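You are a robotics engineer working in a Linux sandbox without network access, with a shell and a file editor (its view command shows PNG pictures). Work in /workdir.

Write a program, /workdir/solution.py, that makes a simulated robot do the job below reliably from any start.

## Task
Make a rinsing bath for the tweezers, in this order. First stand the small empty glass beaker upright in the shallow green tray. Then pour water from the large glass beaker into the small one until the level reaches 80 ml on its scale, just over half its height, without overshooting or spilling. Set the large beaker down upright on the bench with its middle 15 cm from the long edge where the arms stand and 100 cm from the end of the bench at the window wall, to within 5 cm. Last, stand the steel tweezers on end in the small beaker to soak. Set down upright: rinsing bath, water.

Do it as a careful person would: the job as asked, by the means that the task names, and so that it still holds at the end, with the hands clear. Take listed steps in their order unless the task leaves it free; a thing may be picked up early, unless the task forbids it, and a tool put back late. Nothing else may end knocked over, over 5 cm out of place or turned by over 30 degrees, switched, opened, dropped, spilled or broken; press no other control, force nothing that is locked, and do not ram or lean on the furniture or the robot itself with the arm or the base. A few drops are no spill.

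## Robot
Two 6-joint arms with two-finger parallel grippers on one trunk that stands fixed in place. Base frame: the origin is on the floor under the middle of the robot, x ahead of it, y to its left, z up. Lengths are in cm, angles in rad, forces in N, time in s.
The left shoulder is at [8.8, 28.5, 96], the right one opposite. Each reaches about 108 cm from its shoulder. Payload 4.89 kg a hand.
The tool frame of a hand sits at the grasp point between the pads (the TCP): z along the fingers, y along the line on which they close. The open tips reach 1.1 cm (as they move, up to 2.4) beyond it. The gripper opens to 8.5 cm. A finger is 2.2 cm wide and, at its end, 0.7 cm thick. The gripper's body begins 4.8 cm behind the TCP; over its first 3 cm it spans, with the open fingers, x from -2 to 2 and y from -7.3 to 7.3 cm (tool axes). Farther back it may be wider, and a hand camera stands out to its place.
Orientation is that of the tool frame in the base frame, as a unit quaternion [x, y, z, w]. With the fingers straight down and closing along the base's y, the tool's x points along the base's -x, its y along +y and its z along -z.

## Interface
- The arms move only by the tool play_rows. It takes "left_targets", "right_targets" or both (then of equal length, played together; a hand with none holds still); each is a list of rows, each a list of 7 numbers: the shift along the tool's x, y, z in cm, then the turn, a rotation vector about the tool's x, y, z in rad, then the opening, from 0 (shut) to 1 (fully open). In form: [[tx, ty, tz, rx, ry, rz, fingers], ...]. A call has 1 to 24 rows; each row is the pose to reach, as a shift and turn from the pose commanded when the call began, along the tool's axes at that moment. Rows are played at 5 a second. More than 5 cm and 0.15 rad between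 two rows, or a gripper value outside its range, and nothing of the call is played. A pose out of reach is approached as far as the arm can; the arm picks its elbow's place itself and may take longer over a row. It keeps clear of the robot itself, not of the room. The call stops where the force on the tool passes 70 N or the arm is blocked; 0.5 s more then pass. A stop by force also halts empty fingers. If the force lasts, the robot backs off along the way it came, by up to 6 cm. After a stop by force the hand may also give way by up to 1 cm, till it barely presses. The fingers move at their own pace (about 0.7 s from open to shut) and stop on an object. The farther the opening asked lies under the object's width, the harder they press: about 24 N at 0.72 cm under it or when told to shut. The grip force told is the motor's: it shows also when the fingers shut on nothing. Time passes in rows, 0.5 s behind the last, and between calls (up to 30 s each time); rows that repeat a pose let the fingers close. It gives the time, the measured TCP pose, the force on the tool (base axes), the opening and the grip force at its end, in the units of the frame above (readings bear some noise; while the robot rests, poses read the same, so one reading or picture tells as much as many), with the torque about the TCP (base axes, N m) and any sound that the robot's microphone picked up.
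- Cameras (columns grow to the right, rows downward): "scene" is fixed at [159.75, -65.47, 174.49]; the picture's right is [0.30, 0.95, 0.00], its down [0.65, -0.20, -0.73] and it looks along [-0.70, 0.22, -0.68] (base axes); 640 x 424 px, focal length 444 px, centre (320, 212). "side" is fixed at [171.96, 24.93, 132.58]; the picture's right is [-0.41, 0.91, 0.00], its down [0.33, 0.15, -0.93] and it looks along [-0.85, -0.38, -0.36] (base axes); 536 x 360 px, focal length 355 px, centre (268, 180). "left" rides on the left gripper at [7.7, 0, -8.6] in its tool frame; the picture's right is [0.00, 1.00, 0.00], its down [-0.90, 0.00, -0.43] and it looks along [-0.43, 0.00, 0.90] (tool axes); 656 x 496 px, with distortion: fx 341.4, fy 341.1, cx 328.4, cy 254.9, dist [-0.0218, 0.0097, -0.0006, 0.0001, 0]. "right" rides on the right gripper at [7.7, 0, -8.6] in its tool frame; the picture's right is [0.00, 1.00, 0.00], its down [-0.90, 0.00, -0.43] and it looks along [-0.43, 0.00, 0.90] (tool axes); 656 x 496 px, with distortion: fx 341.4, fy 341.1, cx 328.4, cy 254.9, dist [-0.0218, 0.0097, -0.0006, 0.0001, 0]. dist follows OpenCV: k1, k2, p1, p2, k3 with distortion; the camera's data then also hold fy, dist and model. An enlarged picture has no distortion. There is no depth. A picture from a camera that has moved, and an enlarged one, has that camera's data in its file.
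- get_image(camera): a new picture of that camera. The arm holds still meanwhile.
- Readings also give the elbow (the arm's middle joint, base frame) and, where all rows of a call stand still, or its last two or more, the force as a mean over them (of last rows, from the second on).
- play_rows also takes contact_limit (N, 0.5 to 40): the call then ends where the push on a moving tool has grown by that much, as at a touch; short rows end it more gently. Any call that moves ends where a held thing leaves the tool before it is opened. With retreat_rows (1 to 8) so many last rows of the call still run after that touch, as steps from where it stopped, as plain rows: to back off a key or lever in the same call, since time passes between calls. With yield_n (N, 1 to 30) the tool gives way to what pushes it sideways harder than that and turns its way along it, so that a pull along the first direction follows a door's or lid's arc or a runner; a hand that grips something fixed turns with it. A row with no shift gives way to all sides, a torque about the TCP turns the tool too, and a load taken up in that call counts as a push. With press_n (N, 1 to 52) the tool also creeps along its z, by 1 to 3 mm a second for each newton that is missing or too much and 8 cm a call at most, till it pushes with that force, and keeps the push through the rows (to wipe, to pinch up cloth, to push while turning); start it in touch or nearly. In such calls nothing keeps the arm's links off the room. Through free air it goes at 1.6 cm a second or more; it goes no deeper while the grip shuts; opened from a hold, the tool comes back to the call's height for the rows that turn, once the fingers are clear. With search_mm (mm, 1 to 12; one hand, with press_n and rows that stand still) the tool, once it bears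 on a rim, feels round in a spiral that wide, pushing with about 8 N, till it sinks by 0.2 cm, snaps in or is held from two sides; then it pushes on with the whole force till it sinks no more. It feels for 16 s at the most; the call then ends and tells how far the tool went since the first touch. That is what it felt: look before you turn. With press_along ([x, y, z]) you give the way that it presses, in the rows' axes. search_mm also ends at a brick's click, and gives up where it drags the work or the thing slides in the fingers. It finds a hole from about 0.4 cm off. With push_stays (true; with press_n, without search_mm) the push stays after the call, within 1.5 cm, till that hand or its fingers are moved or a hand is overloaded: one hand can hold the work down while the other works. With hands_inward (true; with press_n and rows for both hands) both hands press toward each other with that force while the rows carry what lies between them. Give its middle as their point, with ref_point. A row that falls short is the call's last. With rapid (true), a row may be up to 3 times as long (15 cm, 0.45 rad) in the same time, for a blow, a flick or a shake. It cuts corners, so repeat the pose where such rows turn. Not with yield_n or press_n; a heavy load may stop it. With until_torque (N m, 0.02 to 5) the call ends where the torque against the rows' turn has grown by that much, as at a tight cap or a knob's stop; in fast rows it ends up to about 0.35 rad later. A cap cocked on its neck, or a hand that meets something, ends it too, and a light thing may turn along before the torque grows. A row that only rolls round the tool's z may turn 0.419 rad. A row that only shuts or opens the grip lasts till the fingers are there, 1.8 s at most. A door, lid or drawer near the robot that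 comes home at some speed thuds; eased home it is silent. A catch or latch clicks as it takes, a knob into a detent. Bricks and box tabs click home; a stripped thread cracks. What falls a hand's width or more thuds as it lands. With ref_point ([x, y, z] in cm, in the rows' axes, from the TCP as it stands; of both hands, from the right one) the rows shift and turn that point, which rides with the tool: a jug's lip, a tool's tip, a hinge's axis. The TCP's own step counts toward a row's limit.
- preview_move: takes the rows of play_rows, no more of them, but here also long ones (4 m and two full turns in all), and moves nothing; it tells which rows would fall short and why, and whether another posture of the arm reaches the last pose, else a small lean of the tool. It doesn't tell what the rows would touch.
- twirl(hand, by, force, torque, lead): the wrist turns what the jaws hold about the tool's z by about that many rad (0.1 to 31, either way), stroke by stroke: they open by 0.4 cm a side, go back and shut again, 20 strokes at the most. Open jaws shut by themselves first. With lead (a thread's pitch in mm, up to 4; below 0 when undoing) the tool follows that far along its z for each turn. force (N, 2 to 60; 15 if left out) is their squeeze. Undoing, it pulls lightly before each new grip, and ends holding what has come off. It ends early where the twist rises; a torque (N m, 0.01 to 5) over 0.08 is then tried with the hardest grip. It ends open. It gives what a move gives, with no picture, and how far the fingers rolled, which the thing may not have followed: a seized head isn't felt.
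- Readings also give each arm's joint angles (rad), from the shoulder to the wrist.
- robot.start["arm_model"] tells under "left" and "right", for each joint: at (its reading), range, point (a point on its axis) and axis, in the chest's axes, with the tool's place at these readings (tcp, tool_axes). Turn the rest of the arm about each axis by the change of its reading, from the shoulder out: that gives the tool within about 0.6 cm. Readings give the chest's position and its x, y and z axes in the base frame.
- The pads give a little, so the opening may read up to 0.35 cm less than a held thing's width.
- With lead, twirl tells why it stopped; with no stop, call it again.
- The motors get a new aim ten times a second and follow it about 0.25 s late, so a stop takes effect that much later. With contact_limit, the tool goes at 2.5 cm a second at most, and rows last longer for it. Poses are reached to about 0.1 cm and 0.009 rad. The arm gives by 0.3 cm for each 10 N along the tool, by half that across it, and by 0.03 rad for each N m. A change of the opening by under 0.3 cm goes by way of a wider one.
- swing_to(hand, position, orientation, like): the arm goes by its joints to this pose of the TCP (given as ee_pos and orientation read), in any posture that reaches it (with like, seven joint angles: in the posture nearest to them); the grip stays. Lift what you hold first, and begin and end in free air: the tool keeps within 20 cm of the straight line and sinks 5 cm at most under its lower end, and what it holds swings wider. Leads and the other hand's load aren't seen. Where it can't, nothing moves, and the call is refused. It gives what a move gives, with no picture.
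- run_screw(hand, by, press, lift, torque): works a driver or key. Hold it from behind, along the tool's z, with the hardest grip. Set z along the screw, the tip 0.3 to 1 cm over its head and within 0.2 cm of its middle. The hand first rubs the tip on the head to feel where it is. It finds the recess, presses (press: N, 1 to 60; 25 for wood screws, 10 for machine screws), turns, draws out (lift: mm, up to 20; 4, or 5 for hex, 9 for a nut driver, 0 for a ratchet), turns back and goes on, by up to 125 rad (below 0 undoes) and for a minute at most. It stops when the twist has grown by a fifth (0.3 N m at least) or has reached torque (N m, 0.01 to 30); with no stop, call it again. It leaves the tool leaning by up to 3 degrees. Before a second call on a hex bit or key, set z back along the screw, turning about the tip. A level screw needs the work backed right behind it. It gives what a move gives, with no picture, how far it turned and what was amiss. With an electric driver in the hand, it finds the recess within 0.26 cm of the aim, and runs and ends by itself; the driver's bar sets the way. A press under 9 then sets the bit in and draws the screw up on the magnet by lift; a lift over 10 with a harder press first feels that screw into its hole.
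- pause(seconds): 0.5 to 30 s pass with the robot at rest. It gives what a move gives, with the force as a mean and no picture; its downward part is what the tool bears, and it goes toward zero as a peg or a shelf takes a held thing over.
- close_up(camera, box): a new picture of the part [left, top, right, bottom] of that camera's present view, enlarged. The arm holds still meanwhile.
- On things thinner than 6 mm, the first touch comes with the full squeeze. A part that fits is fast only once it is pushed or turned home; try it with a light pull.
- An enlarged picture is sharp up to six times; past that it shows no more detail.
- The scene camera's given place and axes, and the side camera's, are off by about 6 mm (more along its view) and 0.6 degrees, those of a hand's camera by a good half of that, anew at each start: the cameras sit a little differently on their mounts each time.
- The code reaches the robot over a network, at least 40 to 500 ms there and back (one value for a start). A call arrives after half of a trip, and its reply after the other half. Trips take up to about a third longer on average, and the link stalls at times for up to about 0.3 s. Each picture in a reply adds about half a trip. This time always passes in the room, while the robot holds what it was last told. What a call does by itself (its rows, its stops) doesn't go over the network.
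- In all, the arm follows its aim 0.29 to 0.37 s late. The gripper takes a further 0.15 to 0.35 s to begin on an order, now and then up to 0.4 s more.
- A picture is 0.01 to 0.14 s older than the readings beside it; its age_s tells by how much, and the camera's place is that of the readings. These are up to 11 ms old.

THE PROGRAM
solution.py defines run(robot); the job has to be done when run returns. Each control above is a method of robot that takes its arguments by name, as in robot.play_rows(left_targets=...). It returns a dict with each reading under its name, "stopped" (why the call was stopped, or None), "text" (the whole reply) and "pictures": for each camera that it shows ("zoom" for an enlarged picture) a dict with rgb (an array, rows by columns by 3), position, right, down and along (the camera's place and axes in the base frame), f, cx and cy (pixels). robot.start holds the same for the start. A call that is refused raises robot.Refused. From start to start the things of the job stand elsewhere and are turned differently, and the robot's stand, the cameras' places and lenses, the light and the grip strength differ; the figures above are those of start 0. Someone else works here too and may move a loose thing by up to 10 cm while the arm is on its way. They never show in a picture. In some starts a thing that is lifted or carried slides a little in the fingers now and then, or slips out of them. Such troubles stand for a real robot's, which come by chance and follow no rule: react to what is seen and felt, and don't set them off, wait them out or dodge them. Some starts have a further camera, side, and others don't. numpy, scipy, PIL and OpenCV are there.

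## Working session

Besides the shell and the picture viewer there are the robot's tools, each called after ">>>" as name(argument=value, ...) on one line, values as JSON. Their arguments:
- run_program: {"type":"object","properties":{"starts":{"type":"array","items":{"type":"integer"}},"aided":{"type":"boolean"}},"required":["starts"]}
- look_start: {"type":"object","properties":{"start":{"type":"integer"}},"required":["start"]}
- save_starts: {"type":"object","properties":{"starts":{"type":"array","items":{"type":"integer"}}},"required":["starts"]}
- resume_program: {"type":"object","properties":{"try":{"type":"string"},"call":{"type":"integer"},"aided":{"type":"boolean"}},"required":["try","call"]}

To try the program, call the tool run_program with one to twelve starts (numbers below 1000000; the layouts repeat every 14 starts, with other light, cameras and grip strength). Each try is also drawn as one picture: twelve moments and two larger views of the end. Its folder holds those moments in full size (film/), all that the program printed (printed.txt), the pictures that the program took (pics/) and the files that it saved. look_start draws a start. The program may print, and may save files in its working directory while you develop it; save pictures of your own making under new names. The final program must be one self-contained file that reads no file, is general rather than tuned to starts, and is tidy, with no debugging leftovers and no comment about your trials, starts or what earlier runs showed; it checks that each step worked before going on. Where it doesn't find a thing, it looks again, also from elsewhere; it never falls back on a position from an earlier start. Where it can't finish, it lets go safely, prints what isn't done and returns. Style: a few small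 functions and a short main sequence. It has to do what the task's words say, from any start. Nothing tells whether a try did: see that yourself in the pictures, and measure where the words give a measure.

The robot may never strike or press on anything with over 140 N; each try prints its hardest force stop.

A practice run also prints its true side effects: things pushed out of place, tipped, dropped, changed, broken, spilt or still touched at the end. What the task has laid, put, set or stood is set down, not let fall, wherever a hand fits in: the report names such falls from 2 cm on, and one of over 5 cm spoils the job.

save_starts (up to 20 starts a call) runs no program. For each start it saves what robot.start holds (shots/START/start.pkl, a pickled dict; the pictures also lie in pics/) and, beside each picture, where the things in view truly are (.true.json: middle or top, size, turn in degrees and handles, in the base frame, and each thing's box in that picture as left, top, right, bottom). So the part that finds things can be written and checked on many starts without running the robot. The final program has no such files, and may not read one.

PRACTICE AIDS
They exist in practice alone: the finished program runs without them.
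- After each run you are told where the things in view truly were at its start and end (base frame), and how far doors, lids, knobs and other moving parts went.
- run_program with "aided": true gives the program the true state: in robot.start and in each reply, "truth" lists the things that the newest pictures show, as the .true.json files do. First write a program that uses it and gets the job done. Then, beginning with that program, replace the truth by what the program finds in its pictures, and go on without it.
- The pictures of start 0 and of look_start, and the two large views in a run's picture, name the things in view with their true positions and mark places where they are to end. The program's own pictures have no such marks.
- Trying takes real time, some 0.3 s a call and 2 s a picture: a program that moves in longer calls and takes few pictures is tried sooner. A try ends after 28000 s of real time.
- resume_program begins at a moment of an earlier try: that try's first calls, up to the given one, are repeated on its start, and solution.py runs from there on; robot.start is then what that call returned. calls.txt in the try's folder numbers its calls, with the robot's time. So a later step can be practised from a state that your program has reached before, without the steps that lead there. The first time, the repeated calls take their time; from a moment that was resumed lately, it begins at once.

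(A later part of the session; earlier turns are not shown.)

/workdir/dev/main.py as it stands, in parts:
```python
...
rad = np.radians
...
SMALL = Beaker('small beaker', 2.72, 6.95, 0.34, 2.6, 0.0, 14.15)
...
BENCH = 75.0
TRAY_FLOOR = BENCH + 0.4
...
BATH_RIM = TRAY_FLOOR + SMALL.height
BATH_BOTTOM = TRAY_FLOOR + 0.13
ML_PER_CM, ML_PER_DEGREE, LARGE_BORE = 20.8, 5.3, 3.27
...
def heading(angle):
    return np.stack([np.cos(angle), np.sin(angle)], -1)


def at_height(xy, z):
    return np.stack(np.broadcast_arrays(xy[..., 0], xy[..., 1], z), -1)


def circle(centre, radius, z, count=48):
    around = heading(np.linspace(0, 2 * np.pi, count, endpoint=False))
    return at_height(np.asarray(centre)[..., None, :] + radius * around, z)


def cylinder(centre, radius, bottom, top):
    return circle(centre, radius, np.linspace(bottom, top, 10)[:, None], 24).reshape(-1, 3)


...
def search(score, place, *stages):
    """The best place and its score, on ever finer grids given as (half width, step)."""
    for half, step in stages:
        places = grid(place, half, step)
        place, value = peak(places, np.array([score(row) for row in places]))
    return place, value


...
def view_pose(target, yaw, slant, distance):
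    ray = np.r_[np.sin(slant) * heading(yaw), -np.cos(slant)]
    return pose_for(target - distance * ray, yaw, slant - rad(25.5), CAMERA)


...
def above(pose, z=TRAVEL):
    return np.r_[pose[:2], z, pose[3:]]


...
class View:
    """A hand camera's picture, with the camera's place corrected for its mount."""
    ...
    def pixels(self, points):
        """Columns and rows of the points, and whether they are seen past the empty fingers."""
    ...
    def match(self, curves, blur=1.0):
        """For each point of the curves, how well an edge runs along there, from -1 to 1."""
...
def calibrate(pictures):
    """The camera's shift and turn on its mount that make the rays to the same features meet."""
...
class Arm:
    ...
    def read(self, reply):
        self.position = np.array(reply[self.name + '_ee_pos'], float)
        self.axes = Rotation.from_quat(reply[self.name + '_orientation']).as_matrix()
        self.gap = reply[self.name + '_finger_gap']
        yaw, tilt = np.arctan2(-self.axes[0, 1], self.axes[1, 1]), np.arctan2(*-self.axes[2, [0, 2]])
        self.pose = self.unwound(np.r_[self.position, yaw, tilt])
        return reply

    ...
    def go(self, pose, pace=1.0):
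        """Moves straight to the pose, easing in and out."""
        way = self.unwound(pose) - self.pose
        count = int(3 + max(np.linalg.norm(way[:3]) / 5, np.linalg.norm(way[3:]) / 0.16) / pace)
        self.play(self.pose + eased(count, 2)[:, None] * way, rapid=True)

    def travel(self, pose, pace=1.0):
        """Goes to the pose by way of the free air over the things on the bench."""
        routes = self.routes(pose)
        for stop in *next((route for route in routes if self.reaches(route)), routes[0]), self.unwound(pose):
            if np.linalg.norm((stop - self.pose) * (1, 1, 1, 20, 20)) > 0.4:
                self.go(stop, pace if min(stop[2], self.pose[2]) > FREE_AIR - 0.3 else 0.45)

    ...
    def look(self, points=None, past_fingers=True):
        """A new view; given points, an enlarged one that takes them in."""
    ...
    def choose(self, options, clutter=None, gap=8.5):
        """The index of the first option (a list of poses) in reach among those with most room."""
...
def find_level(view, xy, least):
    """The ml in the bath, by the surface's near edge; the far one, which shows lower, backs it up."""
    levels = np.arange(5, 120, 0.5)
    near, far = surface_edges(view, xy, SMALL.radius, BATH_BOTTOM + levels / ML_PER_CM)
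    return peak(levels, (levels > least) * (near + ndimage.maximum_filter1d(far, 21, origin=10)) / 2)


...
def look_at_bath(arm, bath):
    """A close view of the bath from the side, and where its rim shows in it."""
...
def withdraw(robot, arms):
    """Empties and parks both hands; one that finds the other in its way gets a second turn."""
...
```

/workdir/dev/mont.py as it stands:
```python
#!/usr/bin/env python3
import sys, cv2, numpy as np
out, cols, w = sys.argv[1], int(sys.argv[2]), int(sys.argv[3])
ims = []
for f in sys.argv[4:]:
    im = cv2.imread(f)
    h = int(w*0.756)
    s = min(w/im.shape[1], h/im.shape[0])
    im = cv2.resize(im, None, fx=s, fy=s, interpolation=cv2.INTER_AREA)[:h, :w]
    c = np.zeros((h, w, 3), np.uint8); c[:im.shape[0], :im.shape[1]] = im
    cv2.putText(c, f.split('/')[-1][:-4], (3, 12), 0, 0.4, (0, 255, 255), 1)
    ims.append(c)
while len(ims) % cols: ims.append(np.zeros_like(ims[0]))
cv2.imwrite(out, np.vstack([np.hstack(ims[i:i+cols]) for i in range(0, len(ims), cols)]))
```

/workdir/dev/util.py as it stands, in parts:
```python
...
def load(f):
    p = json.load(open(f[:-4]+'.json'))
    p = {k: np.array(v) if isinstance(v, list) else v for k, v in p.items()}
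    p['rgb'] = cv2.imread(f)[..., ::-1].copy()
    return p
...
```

View /workdir/runs/034_start160/film.png

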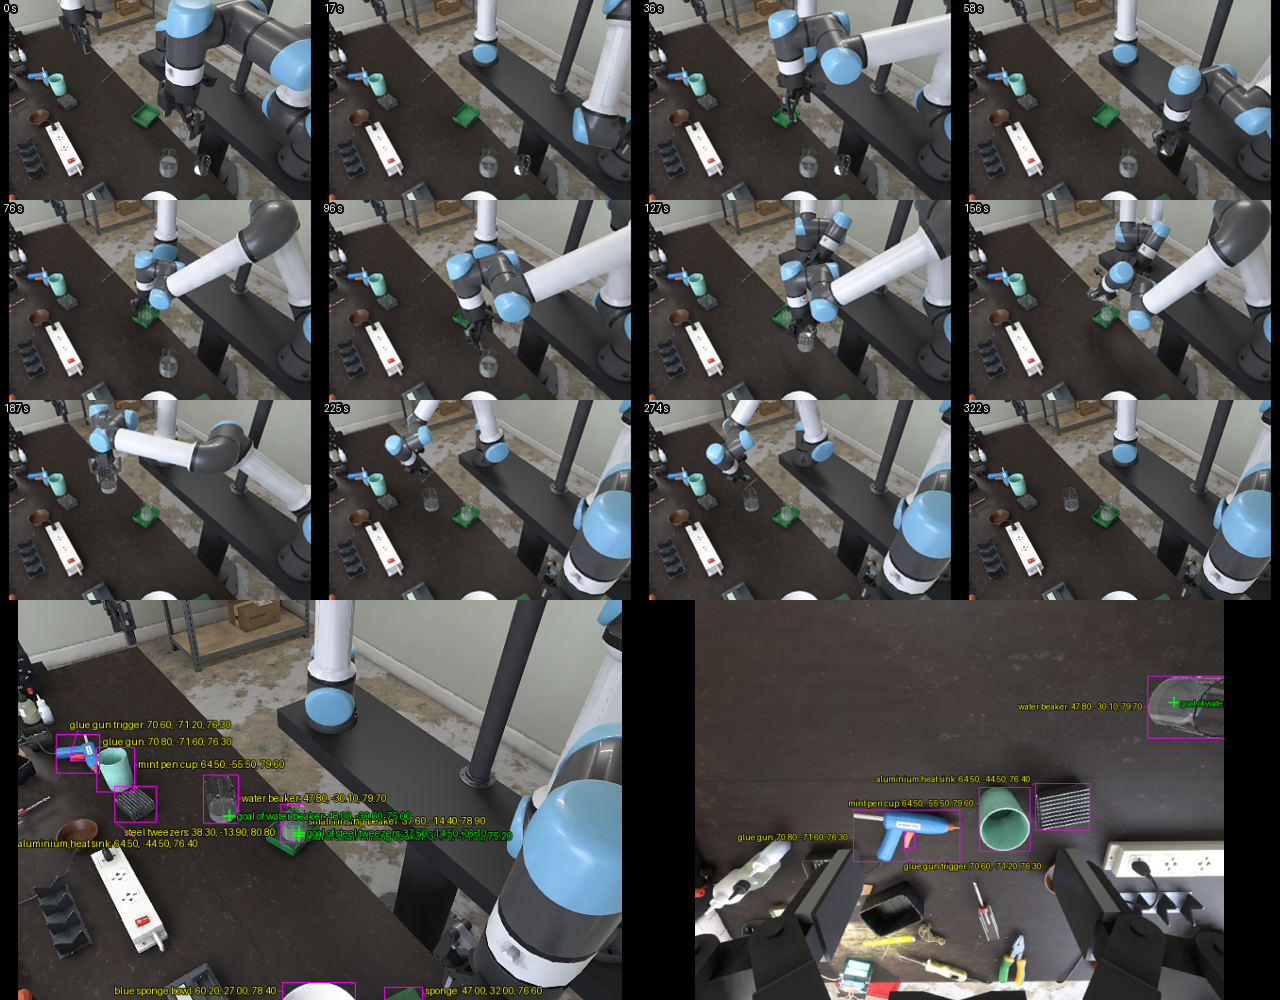

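```bash
cd /workdir; python3 - <<'E'
import glob,cv2,numpy as np
ims=[]
for s in range(154,164):
    f=sorted(glob.glob(f'runs/034_start{s}/pics/*_zoom.png'))[-1]
    im=cv2.imread(f); h,w=im.shape[:2]
    im=im[:, w//2-h*3//10: w//2+h*3//10]
    im=cv2.resize(im,(330,550),interpolation=cv2.INTER_CUBIC)
    im=(255*(im/255.)**0.75).astype('u1')
    cv2.putText(im,str(s),(4,18),0,0.6,(0,255,255),2); ims.append(im)
cv2.imwrite('v/a.png',np.vstack([np.hstack(ims[:5]),np.hstack(ims[5:])]))
E
python3 dev/mont.py v/b.png 2 640 runs/034_start160/pics/{189,192,228,231}_zoom.png; sed -n 186,200p runs/034_start160/calls.txt; cat runs/034_start160/pics/149_zoom.json
```

```text
186 255.3 s play_rows
187 255.4 s preview_move
188 255.5 s preview_move
189 257.8 s play_rows
190 257.8 s get_image
191 258.0 s preview_move
192 258.1 s preview_move
193 261.4 s play_rows
194 261.4 s get_image
195 265.9 s preview_move
196 266.0 s preview_move
197 268.5 s play_rows
198 268.6 s close_up
199 274.4 s play_rows
200 274.5 s close_up
{"position": [14.32, -14.68, 91.73], "right": [-0.0025, 1.0, -0.0066], "down": [0.4545, 0.007, 0.8907], "along": [0.8907, -0.0008, -0.4545], "f": 1005.2, "cx": 326.2, "cy": 279.8, "age_s": 0.041}
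```

View /workdir/v/a.png

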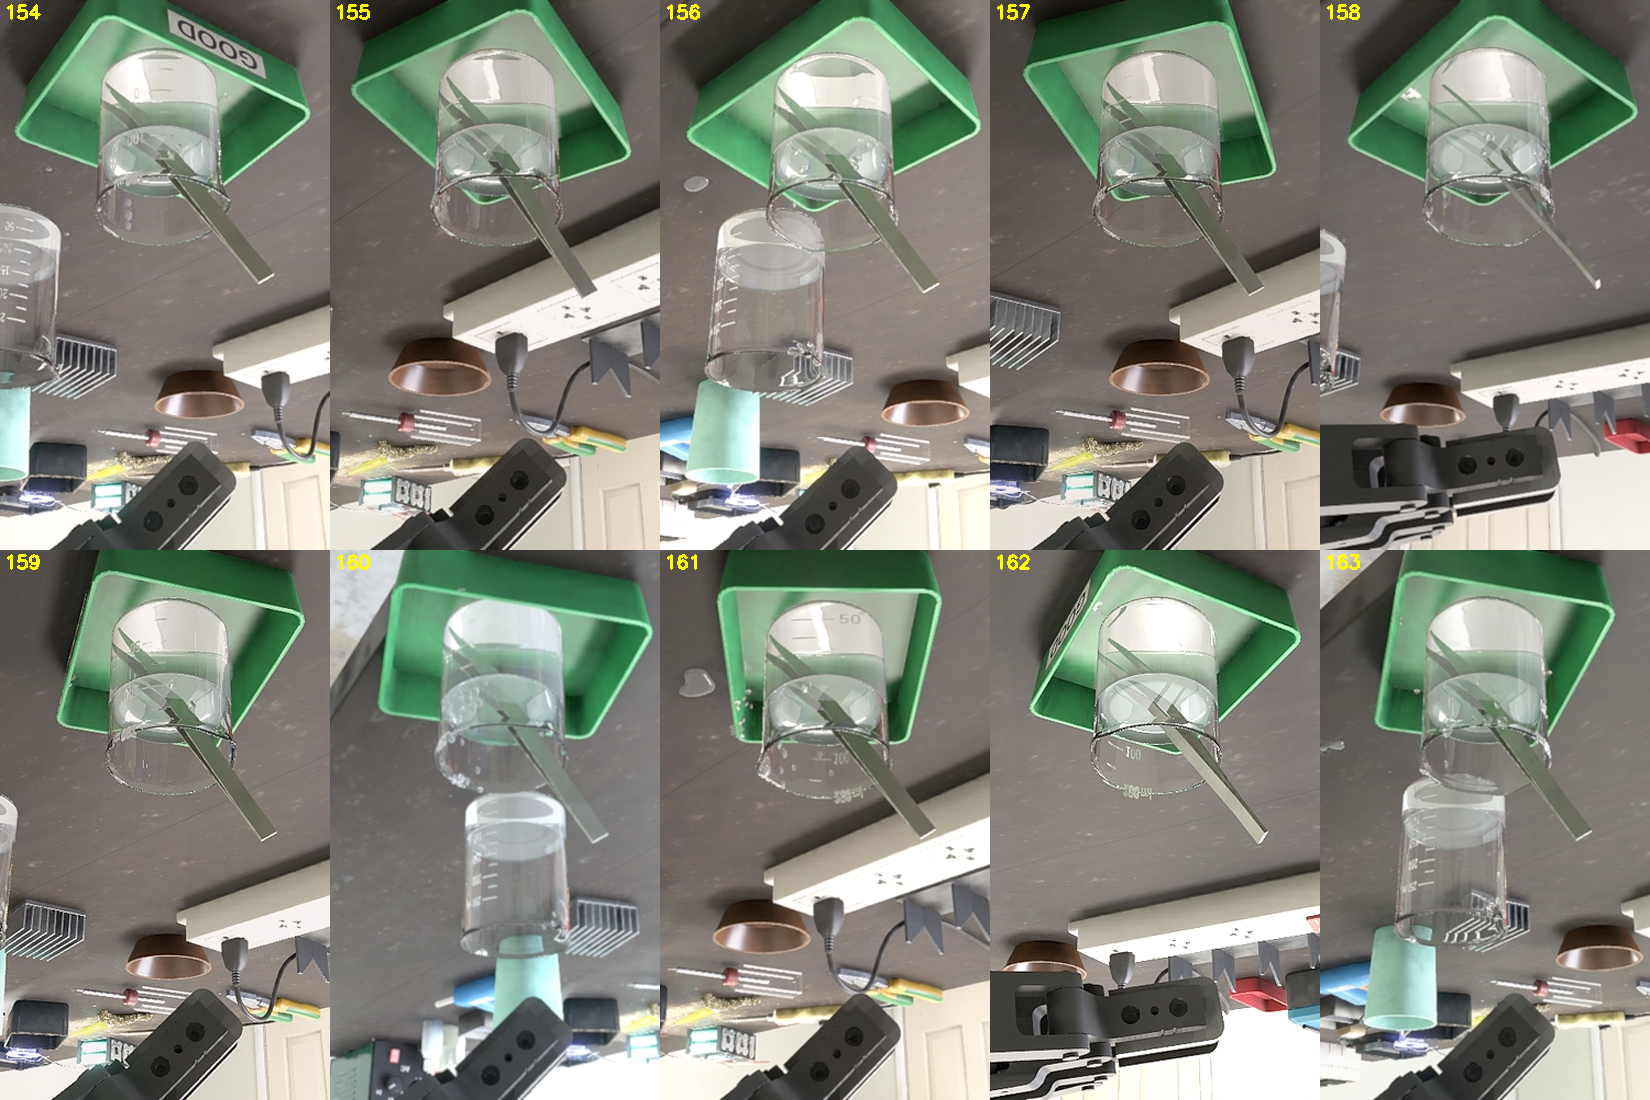

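View /workdir/v/b.png

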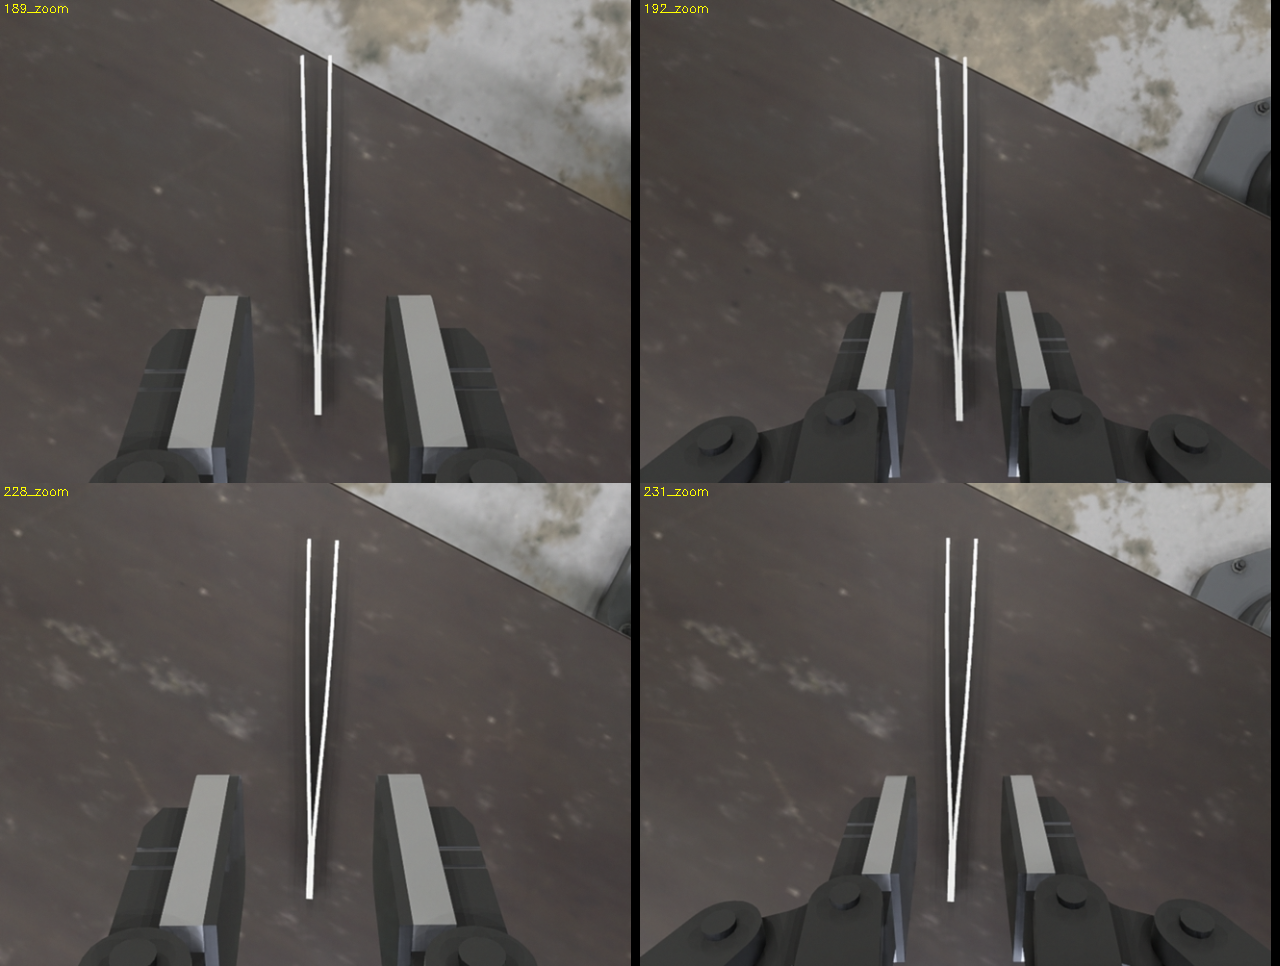

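```bash
cd /workdir; cat dev/m.py | head -30; cat dev/sidelook.py | head -40; cat > dev/endlevel.py <<'E'
exec(open('/workdir/dev/m.py').read())
VERBOSE=False
import glob,json,re
for d in sys.argv[1:]:
    f=sorted(glob.glob(f'/workdir/runs/{d}/pics/*_zoom.png'))[-1]
    p=json.load(open(f[:-3]+'json')); p={k:np.array(v) for k,v in p.items()}; p['rgb']=cv2.imread(f)[...,::-1].copy()
    v=View(p,np.zeros(6))
    # where the picture's middle meets the height of the rim + 3
    guess=v.eye[:2]+30*np.sin(rad(63))*p['along'][:2]/np.linalg.norm(p['along'][:2])
    xy,val=search(lambda q: v.match(circle(q,SMALL.radius,BATH_RIM,60),3.0).mean(-1),guess,(2.0,0.1),(0.1,0.02))
    lv=find_level(v,xy,50)
    print(d,np.round(xy,2),round(val,2),'level',lv[0],round(lv[1],2),re.findall(r'(\d+) ml',open(f'/workdir/runs/{d}/printed.txt').read()))
E
python3 dev/endlevel.py $(cd runs; ls -d 034_*)
```

```text
import sys, pickle, glob, re
exec(open('/workdir/dev/main.py').read())
def note(*a):
    with np.printoptions(precision=2, suppress=True, linewidth=200):
        if VERBOSE: print(*[round(float(x), 2) if isinstance(x, (float, np.floating)) else x for x in a], end=' | ')
VERBOSE = True

def side_look(left, right, xy, yaw, kind=SMALL, floor=TRAY_FLOOR, yaws=(40, 20, 65), surface=2.85):
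    """debug: lift a beaker and look at it level"""
    hold = Hold(np.array([0, 0, -1.6]), 0.0)
    grasp = carry_pose(hold, at_height(xy, floor + kind.height), yaw)
    left.opening = 1.0
    left.travel(above(grasp)); left.feel_to(grasp); left.go(grasp); left.grip(2 * kind.radius - 1)
    left.go(above(grasp, 98), 0.25)
    spot = np.array([60., 8, 106])
    left.go(np.r_[spot, left.pose[3], 0], 0.3)
    target = spot + (0, 0, 1.6 - surface)
    right.travel(view_pose(target, rad(60), rad(90), 27))
    for turn in yaws:
        left.go(np.r_[spot, rad(turn), 0], 0.3)
        left.robot.pause(seconds=3.0)
        right.look(cylinder(spot[:2], 4.5, spot[2] + 1 - kind.height, spot[2] + 2))
        note('side', turn, left.pose, right.pose)
034_start154 [75.7   1.84] 0.33 level 84.5 0.55 ['80']
034_start155 [52.53 -8.22] 0.41 level 89.5 0.44 ['79']
034_start156 [ 39.68 -10.92] 0.44 level 87.0 0.54 ['78']
034_start157 [ 58.88 -11.32] 0.37 level 87.5 0.55 ['80']
034_start158 [40.05 -5.88] 0.44 level 86.0 0.67 ['79']
034_start159 [50.31 -7.28] 0.39 level 87.5 0.45 ['79']
034_start160 [ 37.48 -15.09] 0.42 level 89.0 0.45 ['82']
034_start161 [51.28 -5.34] 0.4 level 84.0 0.56 ['80']
034_start162 [41.1  -1.16] 0.43 level 87.5 0.64 ['80']
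034_start163 [33.03 -6.94] 0.43 level 86.5 0.49 ['78']
```

```bash
cd /workdir; ls runs/034_start160/pics | head -40 | tr '\n' ' '; cat runs/034_start160/pics/000_left.json; echo; cat runs/034_start160/pics/$(ls runs/034_start160/pics | grep _left.json | sed -n 2p); echo; cat runs/034_start160/pics/253_zoom.json; python3 -c "
import cv2;print(cv2.imread('runs/034_start160/pics/253_zoom.png').shape, cv2.imread('runs/034_start160/pics/149_zoom.png').shape)
import pickle
P=pickle.load(open('runs/032_start146/pics.pkl','rb'))
p=P[-1];print({k:(v.shape if k=='rgb' else v) for k,v in p['pic'].items()})
"; cat runs/032_start146/pics/$(ls runs/032_start146/pics | grep _zoom.json | tail -1)
```

```text
000_left.json 000_left.png 000_right.json 000_right.png 000_scene.json 000_scene.png 000_side.json 000_side.png 004_left.json 004_left.png 008_right.json 008_right.png 013_left.json 013_left.png 018_right.json 018_right.png 022_right.json 022_right.png 029_left.json 029_left.png 034_left.json 034_left.png 039_left.json 039_left.png 043_left.json 043_left.png 048_zoom.json 048_zoom.png 054_zoom.json 054_zoom.png 058_left.json 058_left.png 062_left.json 062_left.png 067_left.json 067_left.png 068_left.json 068_left.png 074_left.json 074_left.png {"position": [43.6, 22.56, 123.72], "right": [-0.0013, 1.0, -0.0003], "down": [0.9035, 0.0012, 0.4287], "along": [0.4287, 0.0003, -0.9035], "f": 341.4, "cx": 328.4, "cy": 254.9, "fy": 341.1, "dist": [-0.0218, 0.0097, -0.0006, 0.0001, 0], "model": "radial", "age_s": 0.046}
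{"position": [42.22, 37.91, 129.87], "right": [-0.0025, 1.0, 0.0007], "down": [0.9964, 0.0025, 0.0848], "along": [0.0848, 0.0009, -0.9964], "f": 341.4, "cx": 328.4, "cy": 254.9, "fy": 341.1, "dist": [-0.0218, 0.0097, -0.0006, 0.0001, 0], "model": "radial", "age_s": 0.033}
{"position": [24.23, 8.37, 98.94], "right": [0.8642, 0.5031, 0.0001], "down": [0.2276, -0.391, 0.8918], "along": [0.4487, -0.7706, -0.4524], "f": 671.7, "cx": 337.7, "cy": 248.3, "age_s": 0.035}(502, 656, 3) (502, 656, 3)
{'position': array([24.22,  8.65, 99.16]), 'right': array([ 0.8668,  0.4987, -0.0015]), 'down': array([ 0.2273, -0.3925,  0.8913]), 'along': array([ 0.4439, -0.7728, -0.4536]), 'f': 659.7, 'cx': 333.6, 'cy': 254.2, 'age_s': 0.051, 'rgb': (502, 656, 3)}
{"position": [24.22, 8.65, 99.16], "right": [0.8668, 0.4987, -0.0015], "down": [0.2273, -0.3925, 0.8913], "along": [0.4439, -0.7728, -0.4536], "f": 659.7, "cx": 333.6, "cy": 254.2, "age_s": 0.051}
```

```bash
cd /workdir; cat > dev/endlevel.py <<'E'
exec(open('/workdir/dev/m.py').read())
VERBOSE=False
import glob,json,re
TRUE={154:(75.5,2.0,-121),155:(53.0,-8.6,-75),156:(40.8,-12.2,116),157:(58.9,-10.8,-84),158:(40.7,-6.0,177),159:(50.4,-7.3,-106),160:(37.6,-14.4,-97),161:(51.2,-5.9,55),162:(41.3,-1.3,29),163:(32.9,-6.9,151)}
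def load(f):
    p=json.load(open(f[:-3]+'json')); p={k:np.array(v) for k,v in p.items()}; p['rgb']=cv2.imread(f)[...,::-1].copy(); return p
ims=[]
for s in map(int,sys.argv[1:]):
    d=f'/workdir/runs/034_start{s}'
    mount=calibrate([load(f) for f in sorted(glob.glob(d+'/pics/*_left.png'))[:5]])
    v=View(load(sorted(glob.glob(d+'/pics/*_zoom.png'))[-1]),mount)
    t=np.array(TRUE[s][:2])+0.17*heading(rad(TRUE[s][2]))
    xy,val=search(lambda q: v.match(circle(q,SMALL.radius,BATH_RIM,60),3.0).mean(-1),t,(0.9,0.05))
    lv=find_level(v,xy,50); lt=find_level(v,t,50)
    print(s,np.round(mount[:3],2),'rim fit - true',np.round(xy-t,2),round(val,2),'level',lv[0],round(lv[1],2),'at true xy',lt[0],round(lt[1],2),re.findall(r'(\d+) ml',open(d+'/printed.txt').read()))
    K=4; im=cv2.resize(v.rgb[...,::-1],None,fx=K,fy=K,interpolation=cv2.INTER_CUBIC)
    for z,c,cen in ((BATH_RIM,(0,0,255),xy),(BATH_RIM,(255,0,0),t),(BATH_BOTTOM+80/ML_PER_CM,(0,255,255),t),(TRAY_FLOOR,(255,0,255),t)):
        u,w,_=v.pixels(circle(cen,SMALL.radius,z,40))
        for a,b in zip(u,w): cv2.circle(im,(int((a+.5)*K),int((b+.5)*K)),2,c,-1)
    u,w,_=v.pixels(at_height(t,BATH_BOTTOM+3.6)[None]); x,y=int(u[0]*K),int(w[0]*K)
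    ims.append(cv2.resize(im[max(y-450,0):max(y-450,0)+900,x-330:x+330],(528,720))[::-1,::-1])
cv2.imwrite('/workdir/v/a.png',np.hstack(ims[:3]))
E
python3 dev/endlevel.py 160 156 162 154 155 157 158 159 161 163
```

```text
160 [ 0.04 -0.14 -0.43] rim fit - true [-0.15 -0.15] 0.42 level 88.0 0.45 at true xy 89.5 0.49 ['82']
156 [0.   0.26 0.9 ] rim fit - true [-0.05  0.1 ] 0.43 level 85.0 0.55 at true xy 83.5 0.55 ['78']
162 [-0.02  0.21 -0.01] rim fit - true [-0.1  0. ] 0.43 level 86.5 0.65 at true xy 85.5 0.65 ['80']
154 [-0.07  0.31  0.36] rim fit - true [ 0.05 -0.15] 0.34 level 86.0 0.53 at true xy 88.0 0.53 ['80']
155 [-0.01  0.44 -0.21] rim fit - true [0.   0.05] 0.4 level 85.5 0.47 at true xy 85.0 0.47 ['79']
157 [ 0.47 -0.07 -0.36] rim fit - true [0.05 0.05] 0.37 level 87.0 0.55 at true xy 86.5 0.55 ['80']
158 [0.02 0.12 0.11] rim fit - true [ 0.05 -0.1 ] 0.43 level 85.5 0.69 at true xy 87.0 0.69 ['79']
159 [ 0.24  0.17 -0.3 ] rim fit - true [-0.05  0.25] 0.39 level 86.5 0.45 at true xy 83.0 0.47 ['79']
161 [-0.3   0.11 -0.14] rim fit - true [-0.05 -0.1 ] 0.39 level 82.5 0.58 at true xy 83.5 0.59 ['80']
163 [ 0.09 -0.22  0.36] rim fit - true [0.05 0.1 ] 0.43 level 89.0 0.48 at true xy 88.5 0.51 ['78']
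```

View /workdir/v/a.png

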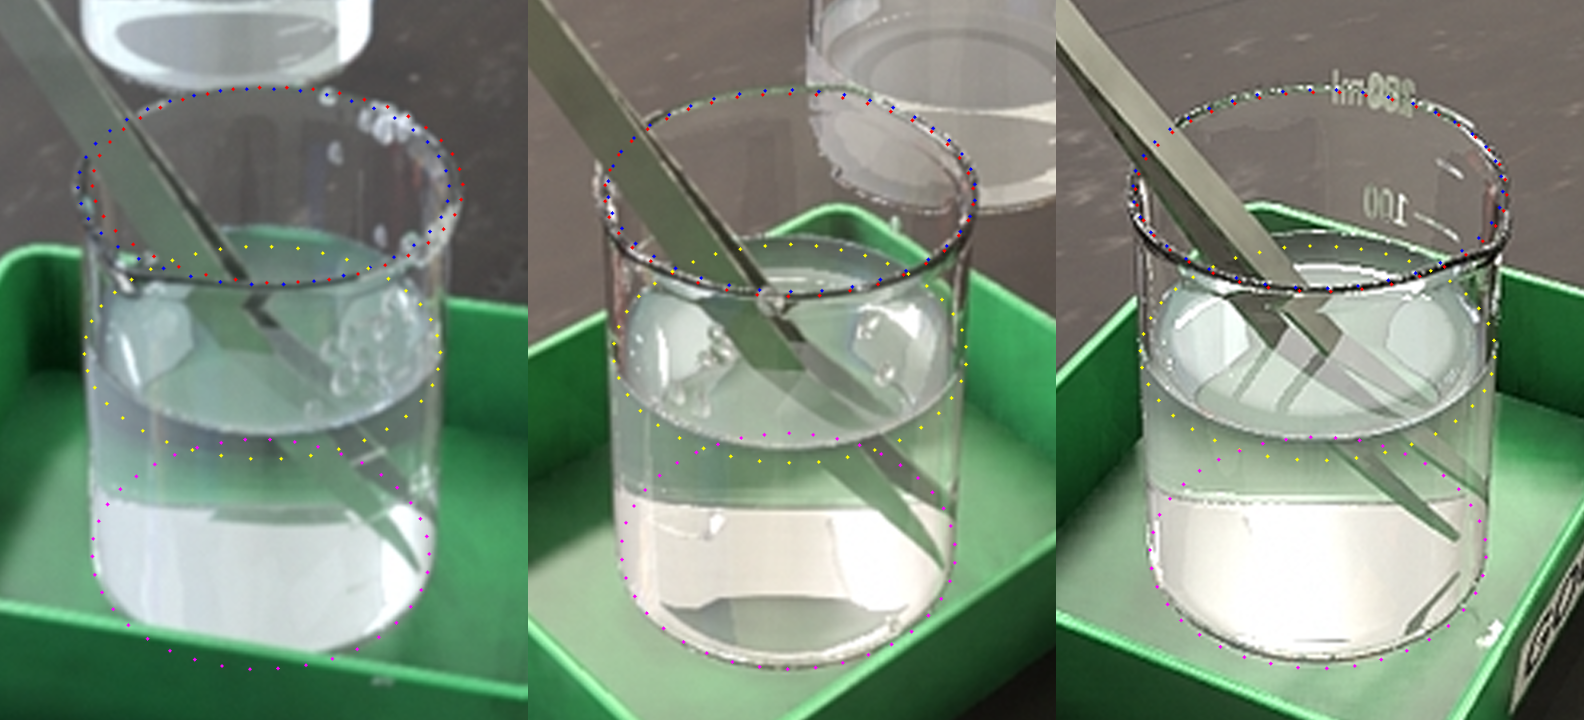

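```bash
cd /workdir; cat > dev/endlevel2.py <<'E'
exec(open('/workdir/dev/endlevel.py').read().split('ims=[]')[0])
ims=[]
for s in map(int,sys.argv[1:]):
    d=f'/workdir/runs/034_start{s}'
    mount=calibrate([load(f) for f in sorted(glob.glob(d+'/pics/*_left.png'))[:5]])
    t=np.array(TRUE[s][:2])+0.17*heading(rad(TRUE[s][2]))
    out=[]
    for f in sorted(glob.glob(d+'/pics/*_zoom.png'))[-3:]:
        v=View(load(f),mount)
        xy,val=search(lambda q: v.match(circle(q,SMALL.radius,BATH_RIM,60),3.0).mean(-1),t,(0.9,0.05))
        lv=find_level(v,xy,50); out.append((float(lv[0]),round(lv[1],2),round(val,2)))
        K=3000/v.focal[0]; im=cv2.resize(v.rgb[...,::-1],None,fx=K,fy=K,interpolation=cv2.INTER_CUBIC)
        for z,c,cen in ((BATH_RIM,(0,0,255),xy),(BATH_BOTTOM+80/ML_PER_CM,(0,255,255),xy)):
            u,w,_=v.pixels(circle(cen,SMALL.radius,z,40))
            for a,b in zip(u,w): cv2.circle(im,(int((a+.5)*K),int((b+.5)*K)),2,c,-1)
        u,w,_=v.pixels(at_height(t,BATH_BOTTOM+3.6)[None])
        ims.append(cv2.resize(cv2.getRectSubPix(im,(660,900),(float(u[0]*K),float(w[0]*K))),(528,720))[::-1,::-1])
    print(s,'before dip (close), before dip (wide), after:',out,re.findall(r'(\d+) ml',open(d+'/printed.txt').read()))
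cv2.imwrite('/workdir/v/a.png',np.hstack(ims[:3]))
E
python3 dev/endlevel2.py 162 160 156 154 155 157 158 159 161 163
```

```text
162 before dip (close), before dip (wide), after: [(82.0, 0.76, 0.68), (86.0, 0.67, 0.59), (86.5, 0.65, 0.43)] ['80']
160 before dip (close), before dip (wide), after: [(81.5, 0.63, 0.68), (80.5, 0.55, 0.56), (88.0, 0.45, 0.42)] ['82']
156 before dip (close), before dip (wide), after: [(80.5, 0.73, 0.79), (80.0, 0.62, 0.57), (85.0, 0.55, 0.43)] ['78']
154 before dip (close), before dip (wide), after: [(83.5, 0.68, 0.57), (81.0, 0.54, 0.4), (86.0, 0.53, 0.34)] ['80']
155 before dip (close), before dip (wide), after: [(82.0, 0.63, 0.73), (85.0, 0.52, 0.51), (85.5, 0.47, 0.4)] ['79']
157 before dip (close), before dip (wide), after: [(81.5, 0.7, 0.71), (81.0, 0.58, 0.49), (87.0, 0.55, 0.37)] ['80']
158 before dip (close), before dip (wide), after: [(84.5, 0.66, 0.72), (85.5, 0.68, 0.51), (85.5, 0.69, 0.43)] ['79']
159 before dip (close), before dip (wide), after: [(79.0, 0.62, 0.68), (80.0, 0.59, 0.52), (86.5, 0.45, 0.39)] ['79']
161 before dip (close), before dip (wide), after: [(78.5, 0.75, 0.64), (79.5, 0.63, 0.5), (82.5, 0.58, 0.39)] ['80']
163 before dip (close), before dip (wide), after: [(81.0, 0.71, 0.69), (82.5, 0.56, 0.54), (89.0, 0.48, 0.43)] ['78']
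```

View /workdir/v/a.png

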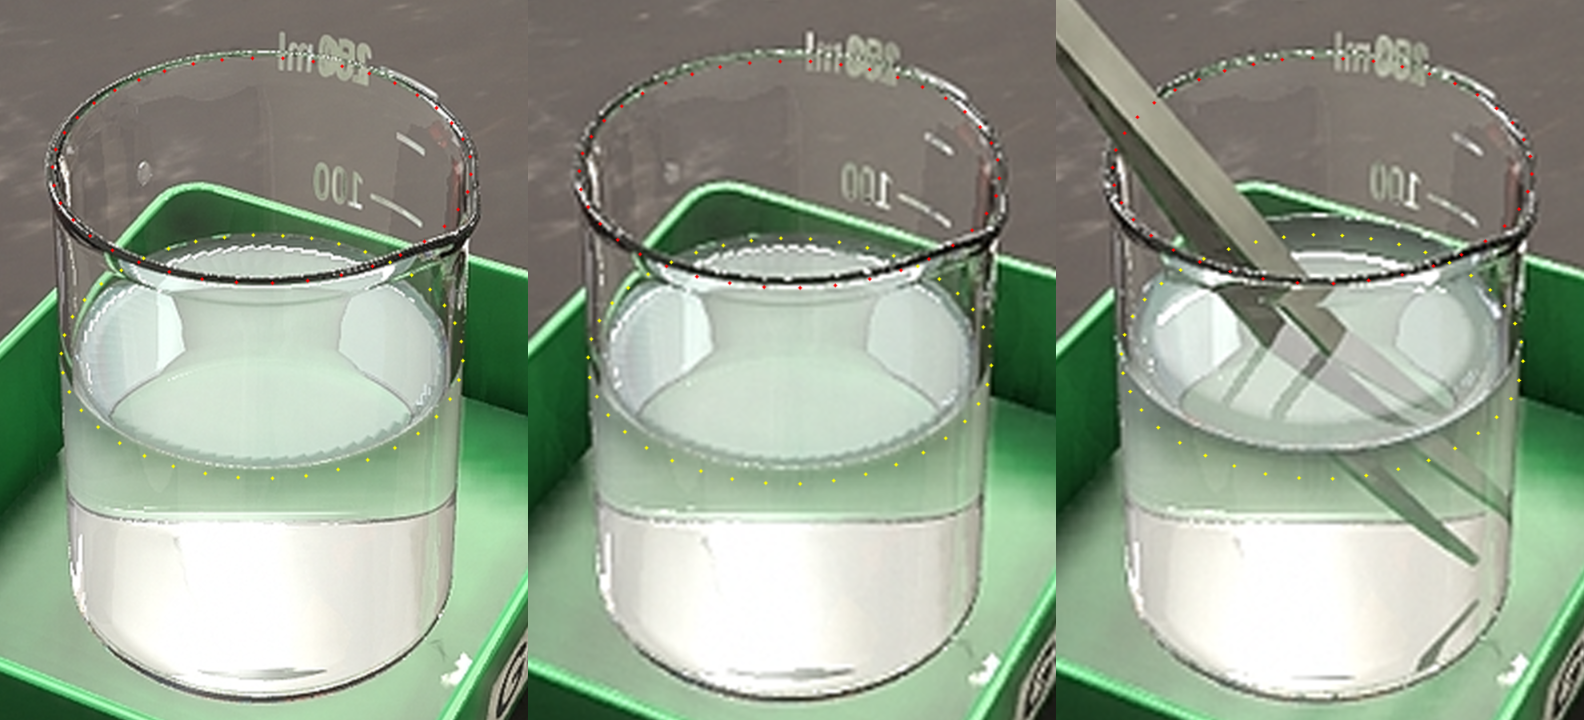

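```bash
cd /workdir; grep -n close_up runs/034_start162/calls.txt | tail -3; tail -12 runs/034_start162/calls.txt
cat > dev/mkside.py <<'E'
exec(open('/workdir/dev/endlevel.py').read().split('ims=[]')[0])
s=int(sys.argv[1]); d=f'/workdir/runs/034_start{s}'
mounts={k:calibrate([load(f) for f in sorted(glob.glob(d+f'/pics/*_{k}.png'))[:5]]).tolist() for k in ('left','right')}
t=(np.array(TRUE[s][:2])+0.17*heading(rad(TRUE[s][2]))).tolist()
src=open('/workdir/dev/main.py').read()+'''
def run(robot):
    robot.start=dict(robot.start); robot.start['pictures']={k:robot.get_image(camera=k)['pictures'][k] for k in ('left','right')}
    left, right = arms = Arm(robot, 'left'), Arm(robot, 'right')
    left.other, right.other = right, left
    for a in arms: a.mount=np.array(%r[a.name]); a.opening=min(a.gap/8.5,1)
    bath=np.array(%r)
    for wait in (0.5,3,10):
        robot.pause(seconds=wait)
        print('level',find_level(*look_at_bath(left,bath),50))
    withdraw(robot,arms)
    for yaws in ([-30,-45,-15],[-90,-75,-105]):
        poses=[view_pose(at_height(bath,BATH_BOTTOM+3.85),rad(y),rad(84),22) for y in yaws]
        with suppress(Setback):
            pose=poses[left.choose([[p] for p in poses],cylinder(bath,6.5,BENCH,BENCH+3))]
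            left.travel(above(pose,100)); left.go(pose,0.5)
            left.look(cylinder(bath,3.3,TRAY_FLOOR+1,BATH_RIM+0.5)); print('side',np.degrees(pose[3]))
            left.go(above(pose,100),0.5)

'''%(mounts,t)+open('/workdir/dev/harness.py').read()
open('/workdir/solution.py','w').write(src)
E
python3 dev/mkside.py 162
```

```text
216:216 352.9 s close_up
218:218 355.4 s close_up
224:224 370.6 s close_up
220 363.4 s play_rows
221 365.4 s play_rows
222 367.3 s play_rows
223 370.3 s play_rows
224 370.6 s close_up
225 371.3 s preview_move
226 375.0 s play_rows
227 375.2 s preview_move
228 379.5 s play_rows
229 381.6 s play_rows
230 381.9 s preview_move
231 382.1 s preview_move
```

>>> resume_program(try="034_start162", call=224)

```text
start 162: the program ran to its end; ended at 420 s after 27 calls; force stops 0; side effects: none; picture: runs/035_start162/film.png
truly, at the start (base frame, cm): small rinsing beaker middle [39.7, 25.3, 78.5], turned 29.0 degrees; good cell tray top [41.6, -1.4, 75.2], turned -57.0 degrees; water beaker middle [54.8, 17.8, 79.7], turned 74.0 degrees; bench back strip top [46.0, -60.0, 75.0], turned 90.0 degrees; steel tweezers middle [39.7, -43.6, 75.4], turned -61.0 degrees; iron plug middle [75.5, -24.5, 79.6], turned 90.0 degrees; blue sponge bowl middle [60.2, 32.0, 78.4], turned 90.0 degrees; power strip switch middle [75.5, -5.0, 78.5], turned to 12.0 degrees (shut -12.0, open 12.0); sponge middle [47.0, 37.0, 76.6]; sliding cell contact middle [71.2, 20.3, 78.5], slid to 0.0 (shut 0.0, open 1.5); load test key middle [75.2, 19.0, 77.8], slid to -0.0 (shut 0.0, open 0.3); lithium cell middle [73.0, 28.2, 76.3], turned 180.0 degrees; aluminium heat sink middle [64.5, -39.5, 76.4], turned 102.0 degrees; cell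 tester middle [73.2, 15.7, 77.1], turned 90.0 degrees; lithium cell middle [73.0, 30.8, 76.3], turned 180.0 degrees; lithium cell middle [73.0, 33.4, 76.3], turned 180.0 degrees
truly, at the end (base frame, cm): small rinsing beaker middle [41.3, -1.3, 78.9], turned 29.0 degrees; good cell tray top [41.6, -1.4, 75.2], turned -57.0 degrees; water beaker middle [48.1, -25.1, 79.7], turned -105.0 degrees; bench back strip top [46.0, -60.0, 75.0], turned 90.0 degrees; steel tweezers middle [41.9, -0.5, 81.2], turned 60.0 degrees; tweezers leg middle [42.5, 0.4, 82.0], turned to 0.0 degrees (shut 0.0, open 5.0); good cell tray middle [41.6, -1.4, 76.3], turned -57.0 degrees; mint pen cup middle [64.5, -50.5, 79.6], turned 90.0 degrees; sponge middle [47.0, 37.0, 76.6]; blue sponge bowl middle [60.2, 32.0, 78.4], turned 90.0 degrees; glue gun middle [70.7, -66.7, 76.3], turned 82.0 degrees; sliding cell contact middle [71.2, 20.3, 78.5], slid to 0.0 (shut 0.0, open 1.5); glue gun trigger middle [70.6, -66.2, 76.3], turned to -0.0 degrees (shut 0.0, open 20.0); cell tester middle [73.2, 15.7, 77.1], turned 90.0 degrees; load test key middle [75.2, 19.0, 77.8], slid to -0.0 (shut 0.0, open 0.3); aluminium heat sink middle [64.5, -39.5, 76.4], turned 102.0 degrees
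truly, parts that move: power strip switch turns from -12 (shut) to 12 (open) degrees: 12 at the start, 12 to 12 on the way, 12 at the end; sliding cell contact slides from 0 (shut) to 15 (open) mm: 0 at the start, 0 to 0 on the way, 0 at the end; load test key slides from 0 (shut) to 3 (open) mm: -0 at the start, -0 to -0 on the way, -0 at the end; tweezers leg turns from 0 (shut) to 5 (open) degrees: -0 at the start, -0 to 4.8 on the way, 0 at the end; glue gun trigger turns from 0 (shut) to 20 (open) degrees: -0 at the start, -0 to -0 on the way, -0 at the end
level (np.float64(89.0), 0.636064887046814)
level (np.float64(89.0), 0.6338551640510559)
level (np.float64(89.0), 0.6367136836051941)
side -29.999999999999996
side -90.0
```

```bash
cd /workdir; cp dev/final_034.py solution.py; ls runs/035_start162/pics | grep png; python3 - <<'E'
import pickle,cv2,numpy as np
P=pickle.load(open('runs/035_start162/pics.pkl','rb'))
ims=[p['pic']['rgb'][::-1,::-1,::-1] for p in P[-3:]]
ims=[cv2.resize(i[:,100:556],None,fx=1.35,fy=1.35,interpolation=cv2.INTER_CUBIC) for i in ims]
cv2.imwrite('v/a.png',np.hstack(ims))
E
```

```text
261_zoom.png
262_left.png
263_right.png
265_zoom.png
267_zoom.png
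270_zoom.png
282_zoom.png
289_zoom.png
```

View /workdir/v/a.png

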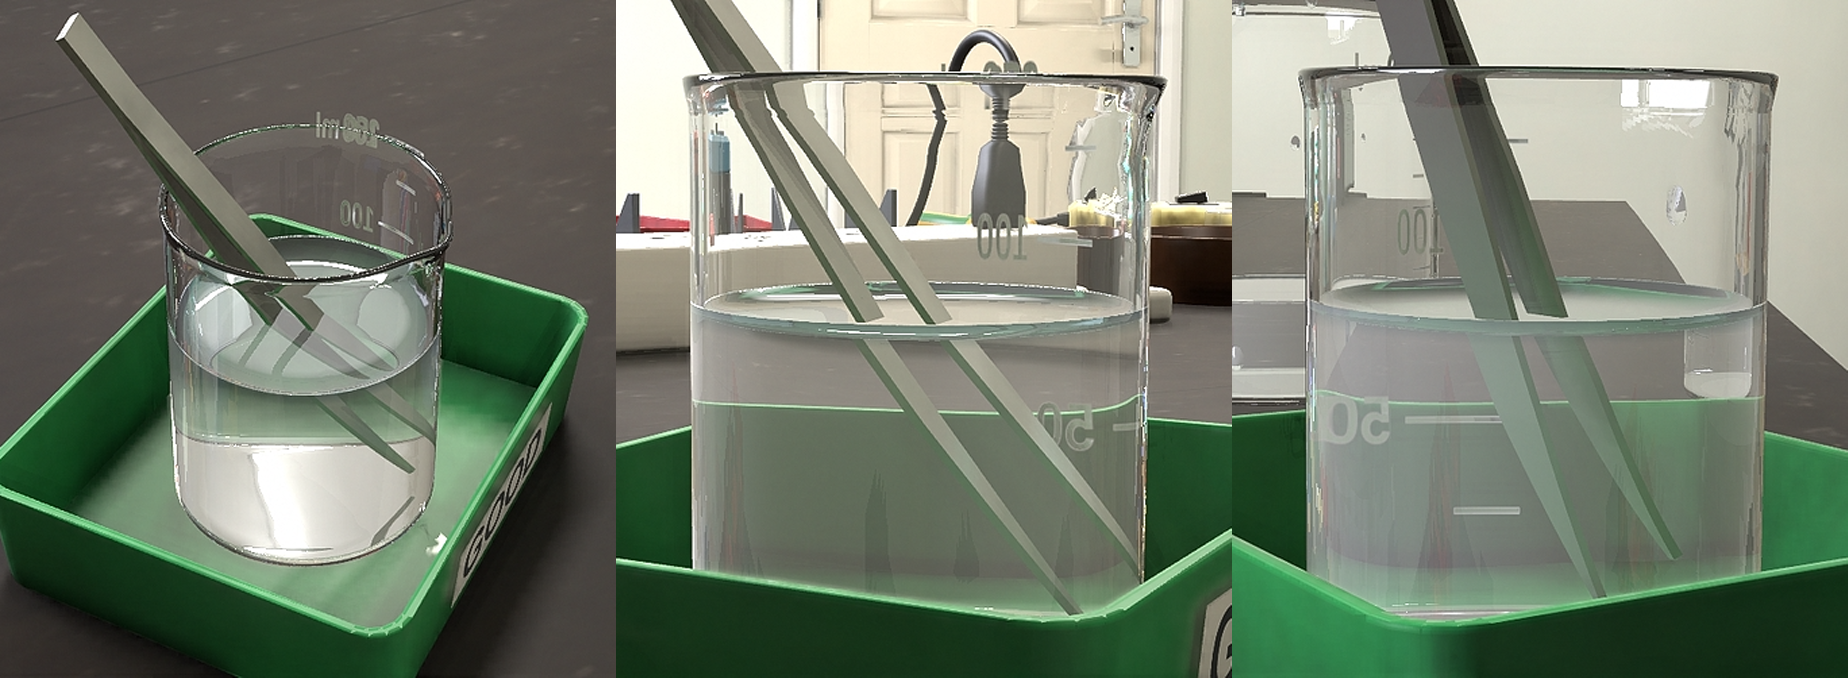

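```bash
cd /workdir; ls -d runs/020_* runs/017_* runs/021_*; for r in runs/020_*; do echo $r $(grep -h "side\| level" $r/debug.txt | tail -4 | tr '\n' '|'); done; python3 - <<'E'
import pickle,cv2,numpy as np,glob
ims=[]
for r in sorted(glob.glob('runs/020_*'))[:8]:
    L=[l.split() for l in open(r+'/debug.txt')]
    ns=[int(l[0]) for l in L if len(l)>2 and l[2]=='side' and l[3]!='failed']
    if not ns: continue
    P=pickle.load(open(r+'/pics.pkl','rb'))
    p=[p for p in P if p['n']==ns[0]][0]
    i=cv2.resize(p['pic']['rgb'][::-1,::-1,::-1][:,100:556],None,fx=1.35,fy=1.35,interpolation=cv2.INTER_CUBIC)
    i=cv2.resize(i,(616,678)); cv2.putText(i,r[5:],(5,20),0,0.7,(0,255,255),2); ims.append(i)
cv2.imwrite('v/a.png',np.hstack(ims[:3]))
E
```

```text
runs/017_start125
runs/020_start126
runs/020_start127
runs/020_start128
runs/020_start129
runs/020_start130
runs/020_start131
runs/020_start132
runs/020_start133
runs/021_start130
runs/020_start126 135 177.9 level 78.5 0.88|137 179.8 level 78.5 0.88|174 225.1 side 0.0|180 233.9 side 45.0|
runs/020_start127 128 189.2 level 81.0 0.92|130 191.2 level 81.0 0.92|160 239.0 side 0.0|166 249.2 side 90.0|
runs/020_start128 133 187.6 level 81.5 0.76|137 196.6 level 82.0 0.8|139 198.7 level 82.0 0.8|169 245.1 side 0.0|
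runs/020_start129 123 176.0 level 82.5 0.92|127 185.0 level 82.0 0.93|129 187.0 level 82.5 0.91|162 236.8 side 0.0|
runs/020_start130 153 212.9 level 83.0 0.96|155 214.8 level 83.5 0.95|184 259.0 side 0.0|205 272.4 side 90.0|
runs/020_start131 167 237.5 level 78.5 0.89|169 239.4 level 78.5 0.89|204 286.8 side 0.0|212 296.6 side 60.0|
runs/020_start132 161 249.6 level 81.5 0.84|165 258.9 level 81.0 0.85|167 261.1 level 81.0 0.84|222 322.8 side 90.0|
runs/020_start133 137 234.1 level 83.0 0.86|139 236.5 level 83.5 0.86|169 290.9 side 0.0|175 302.4 side 90.0|
```

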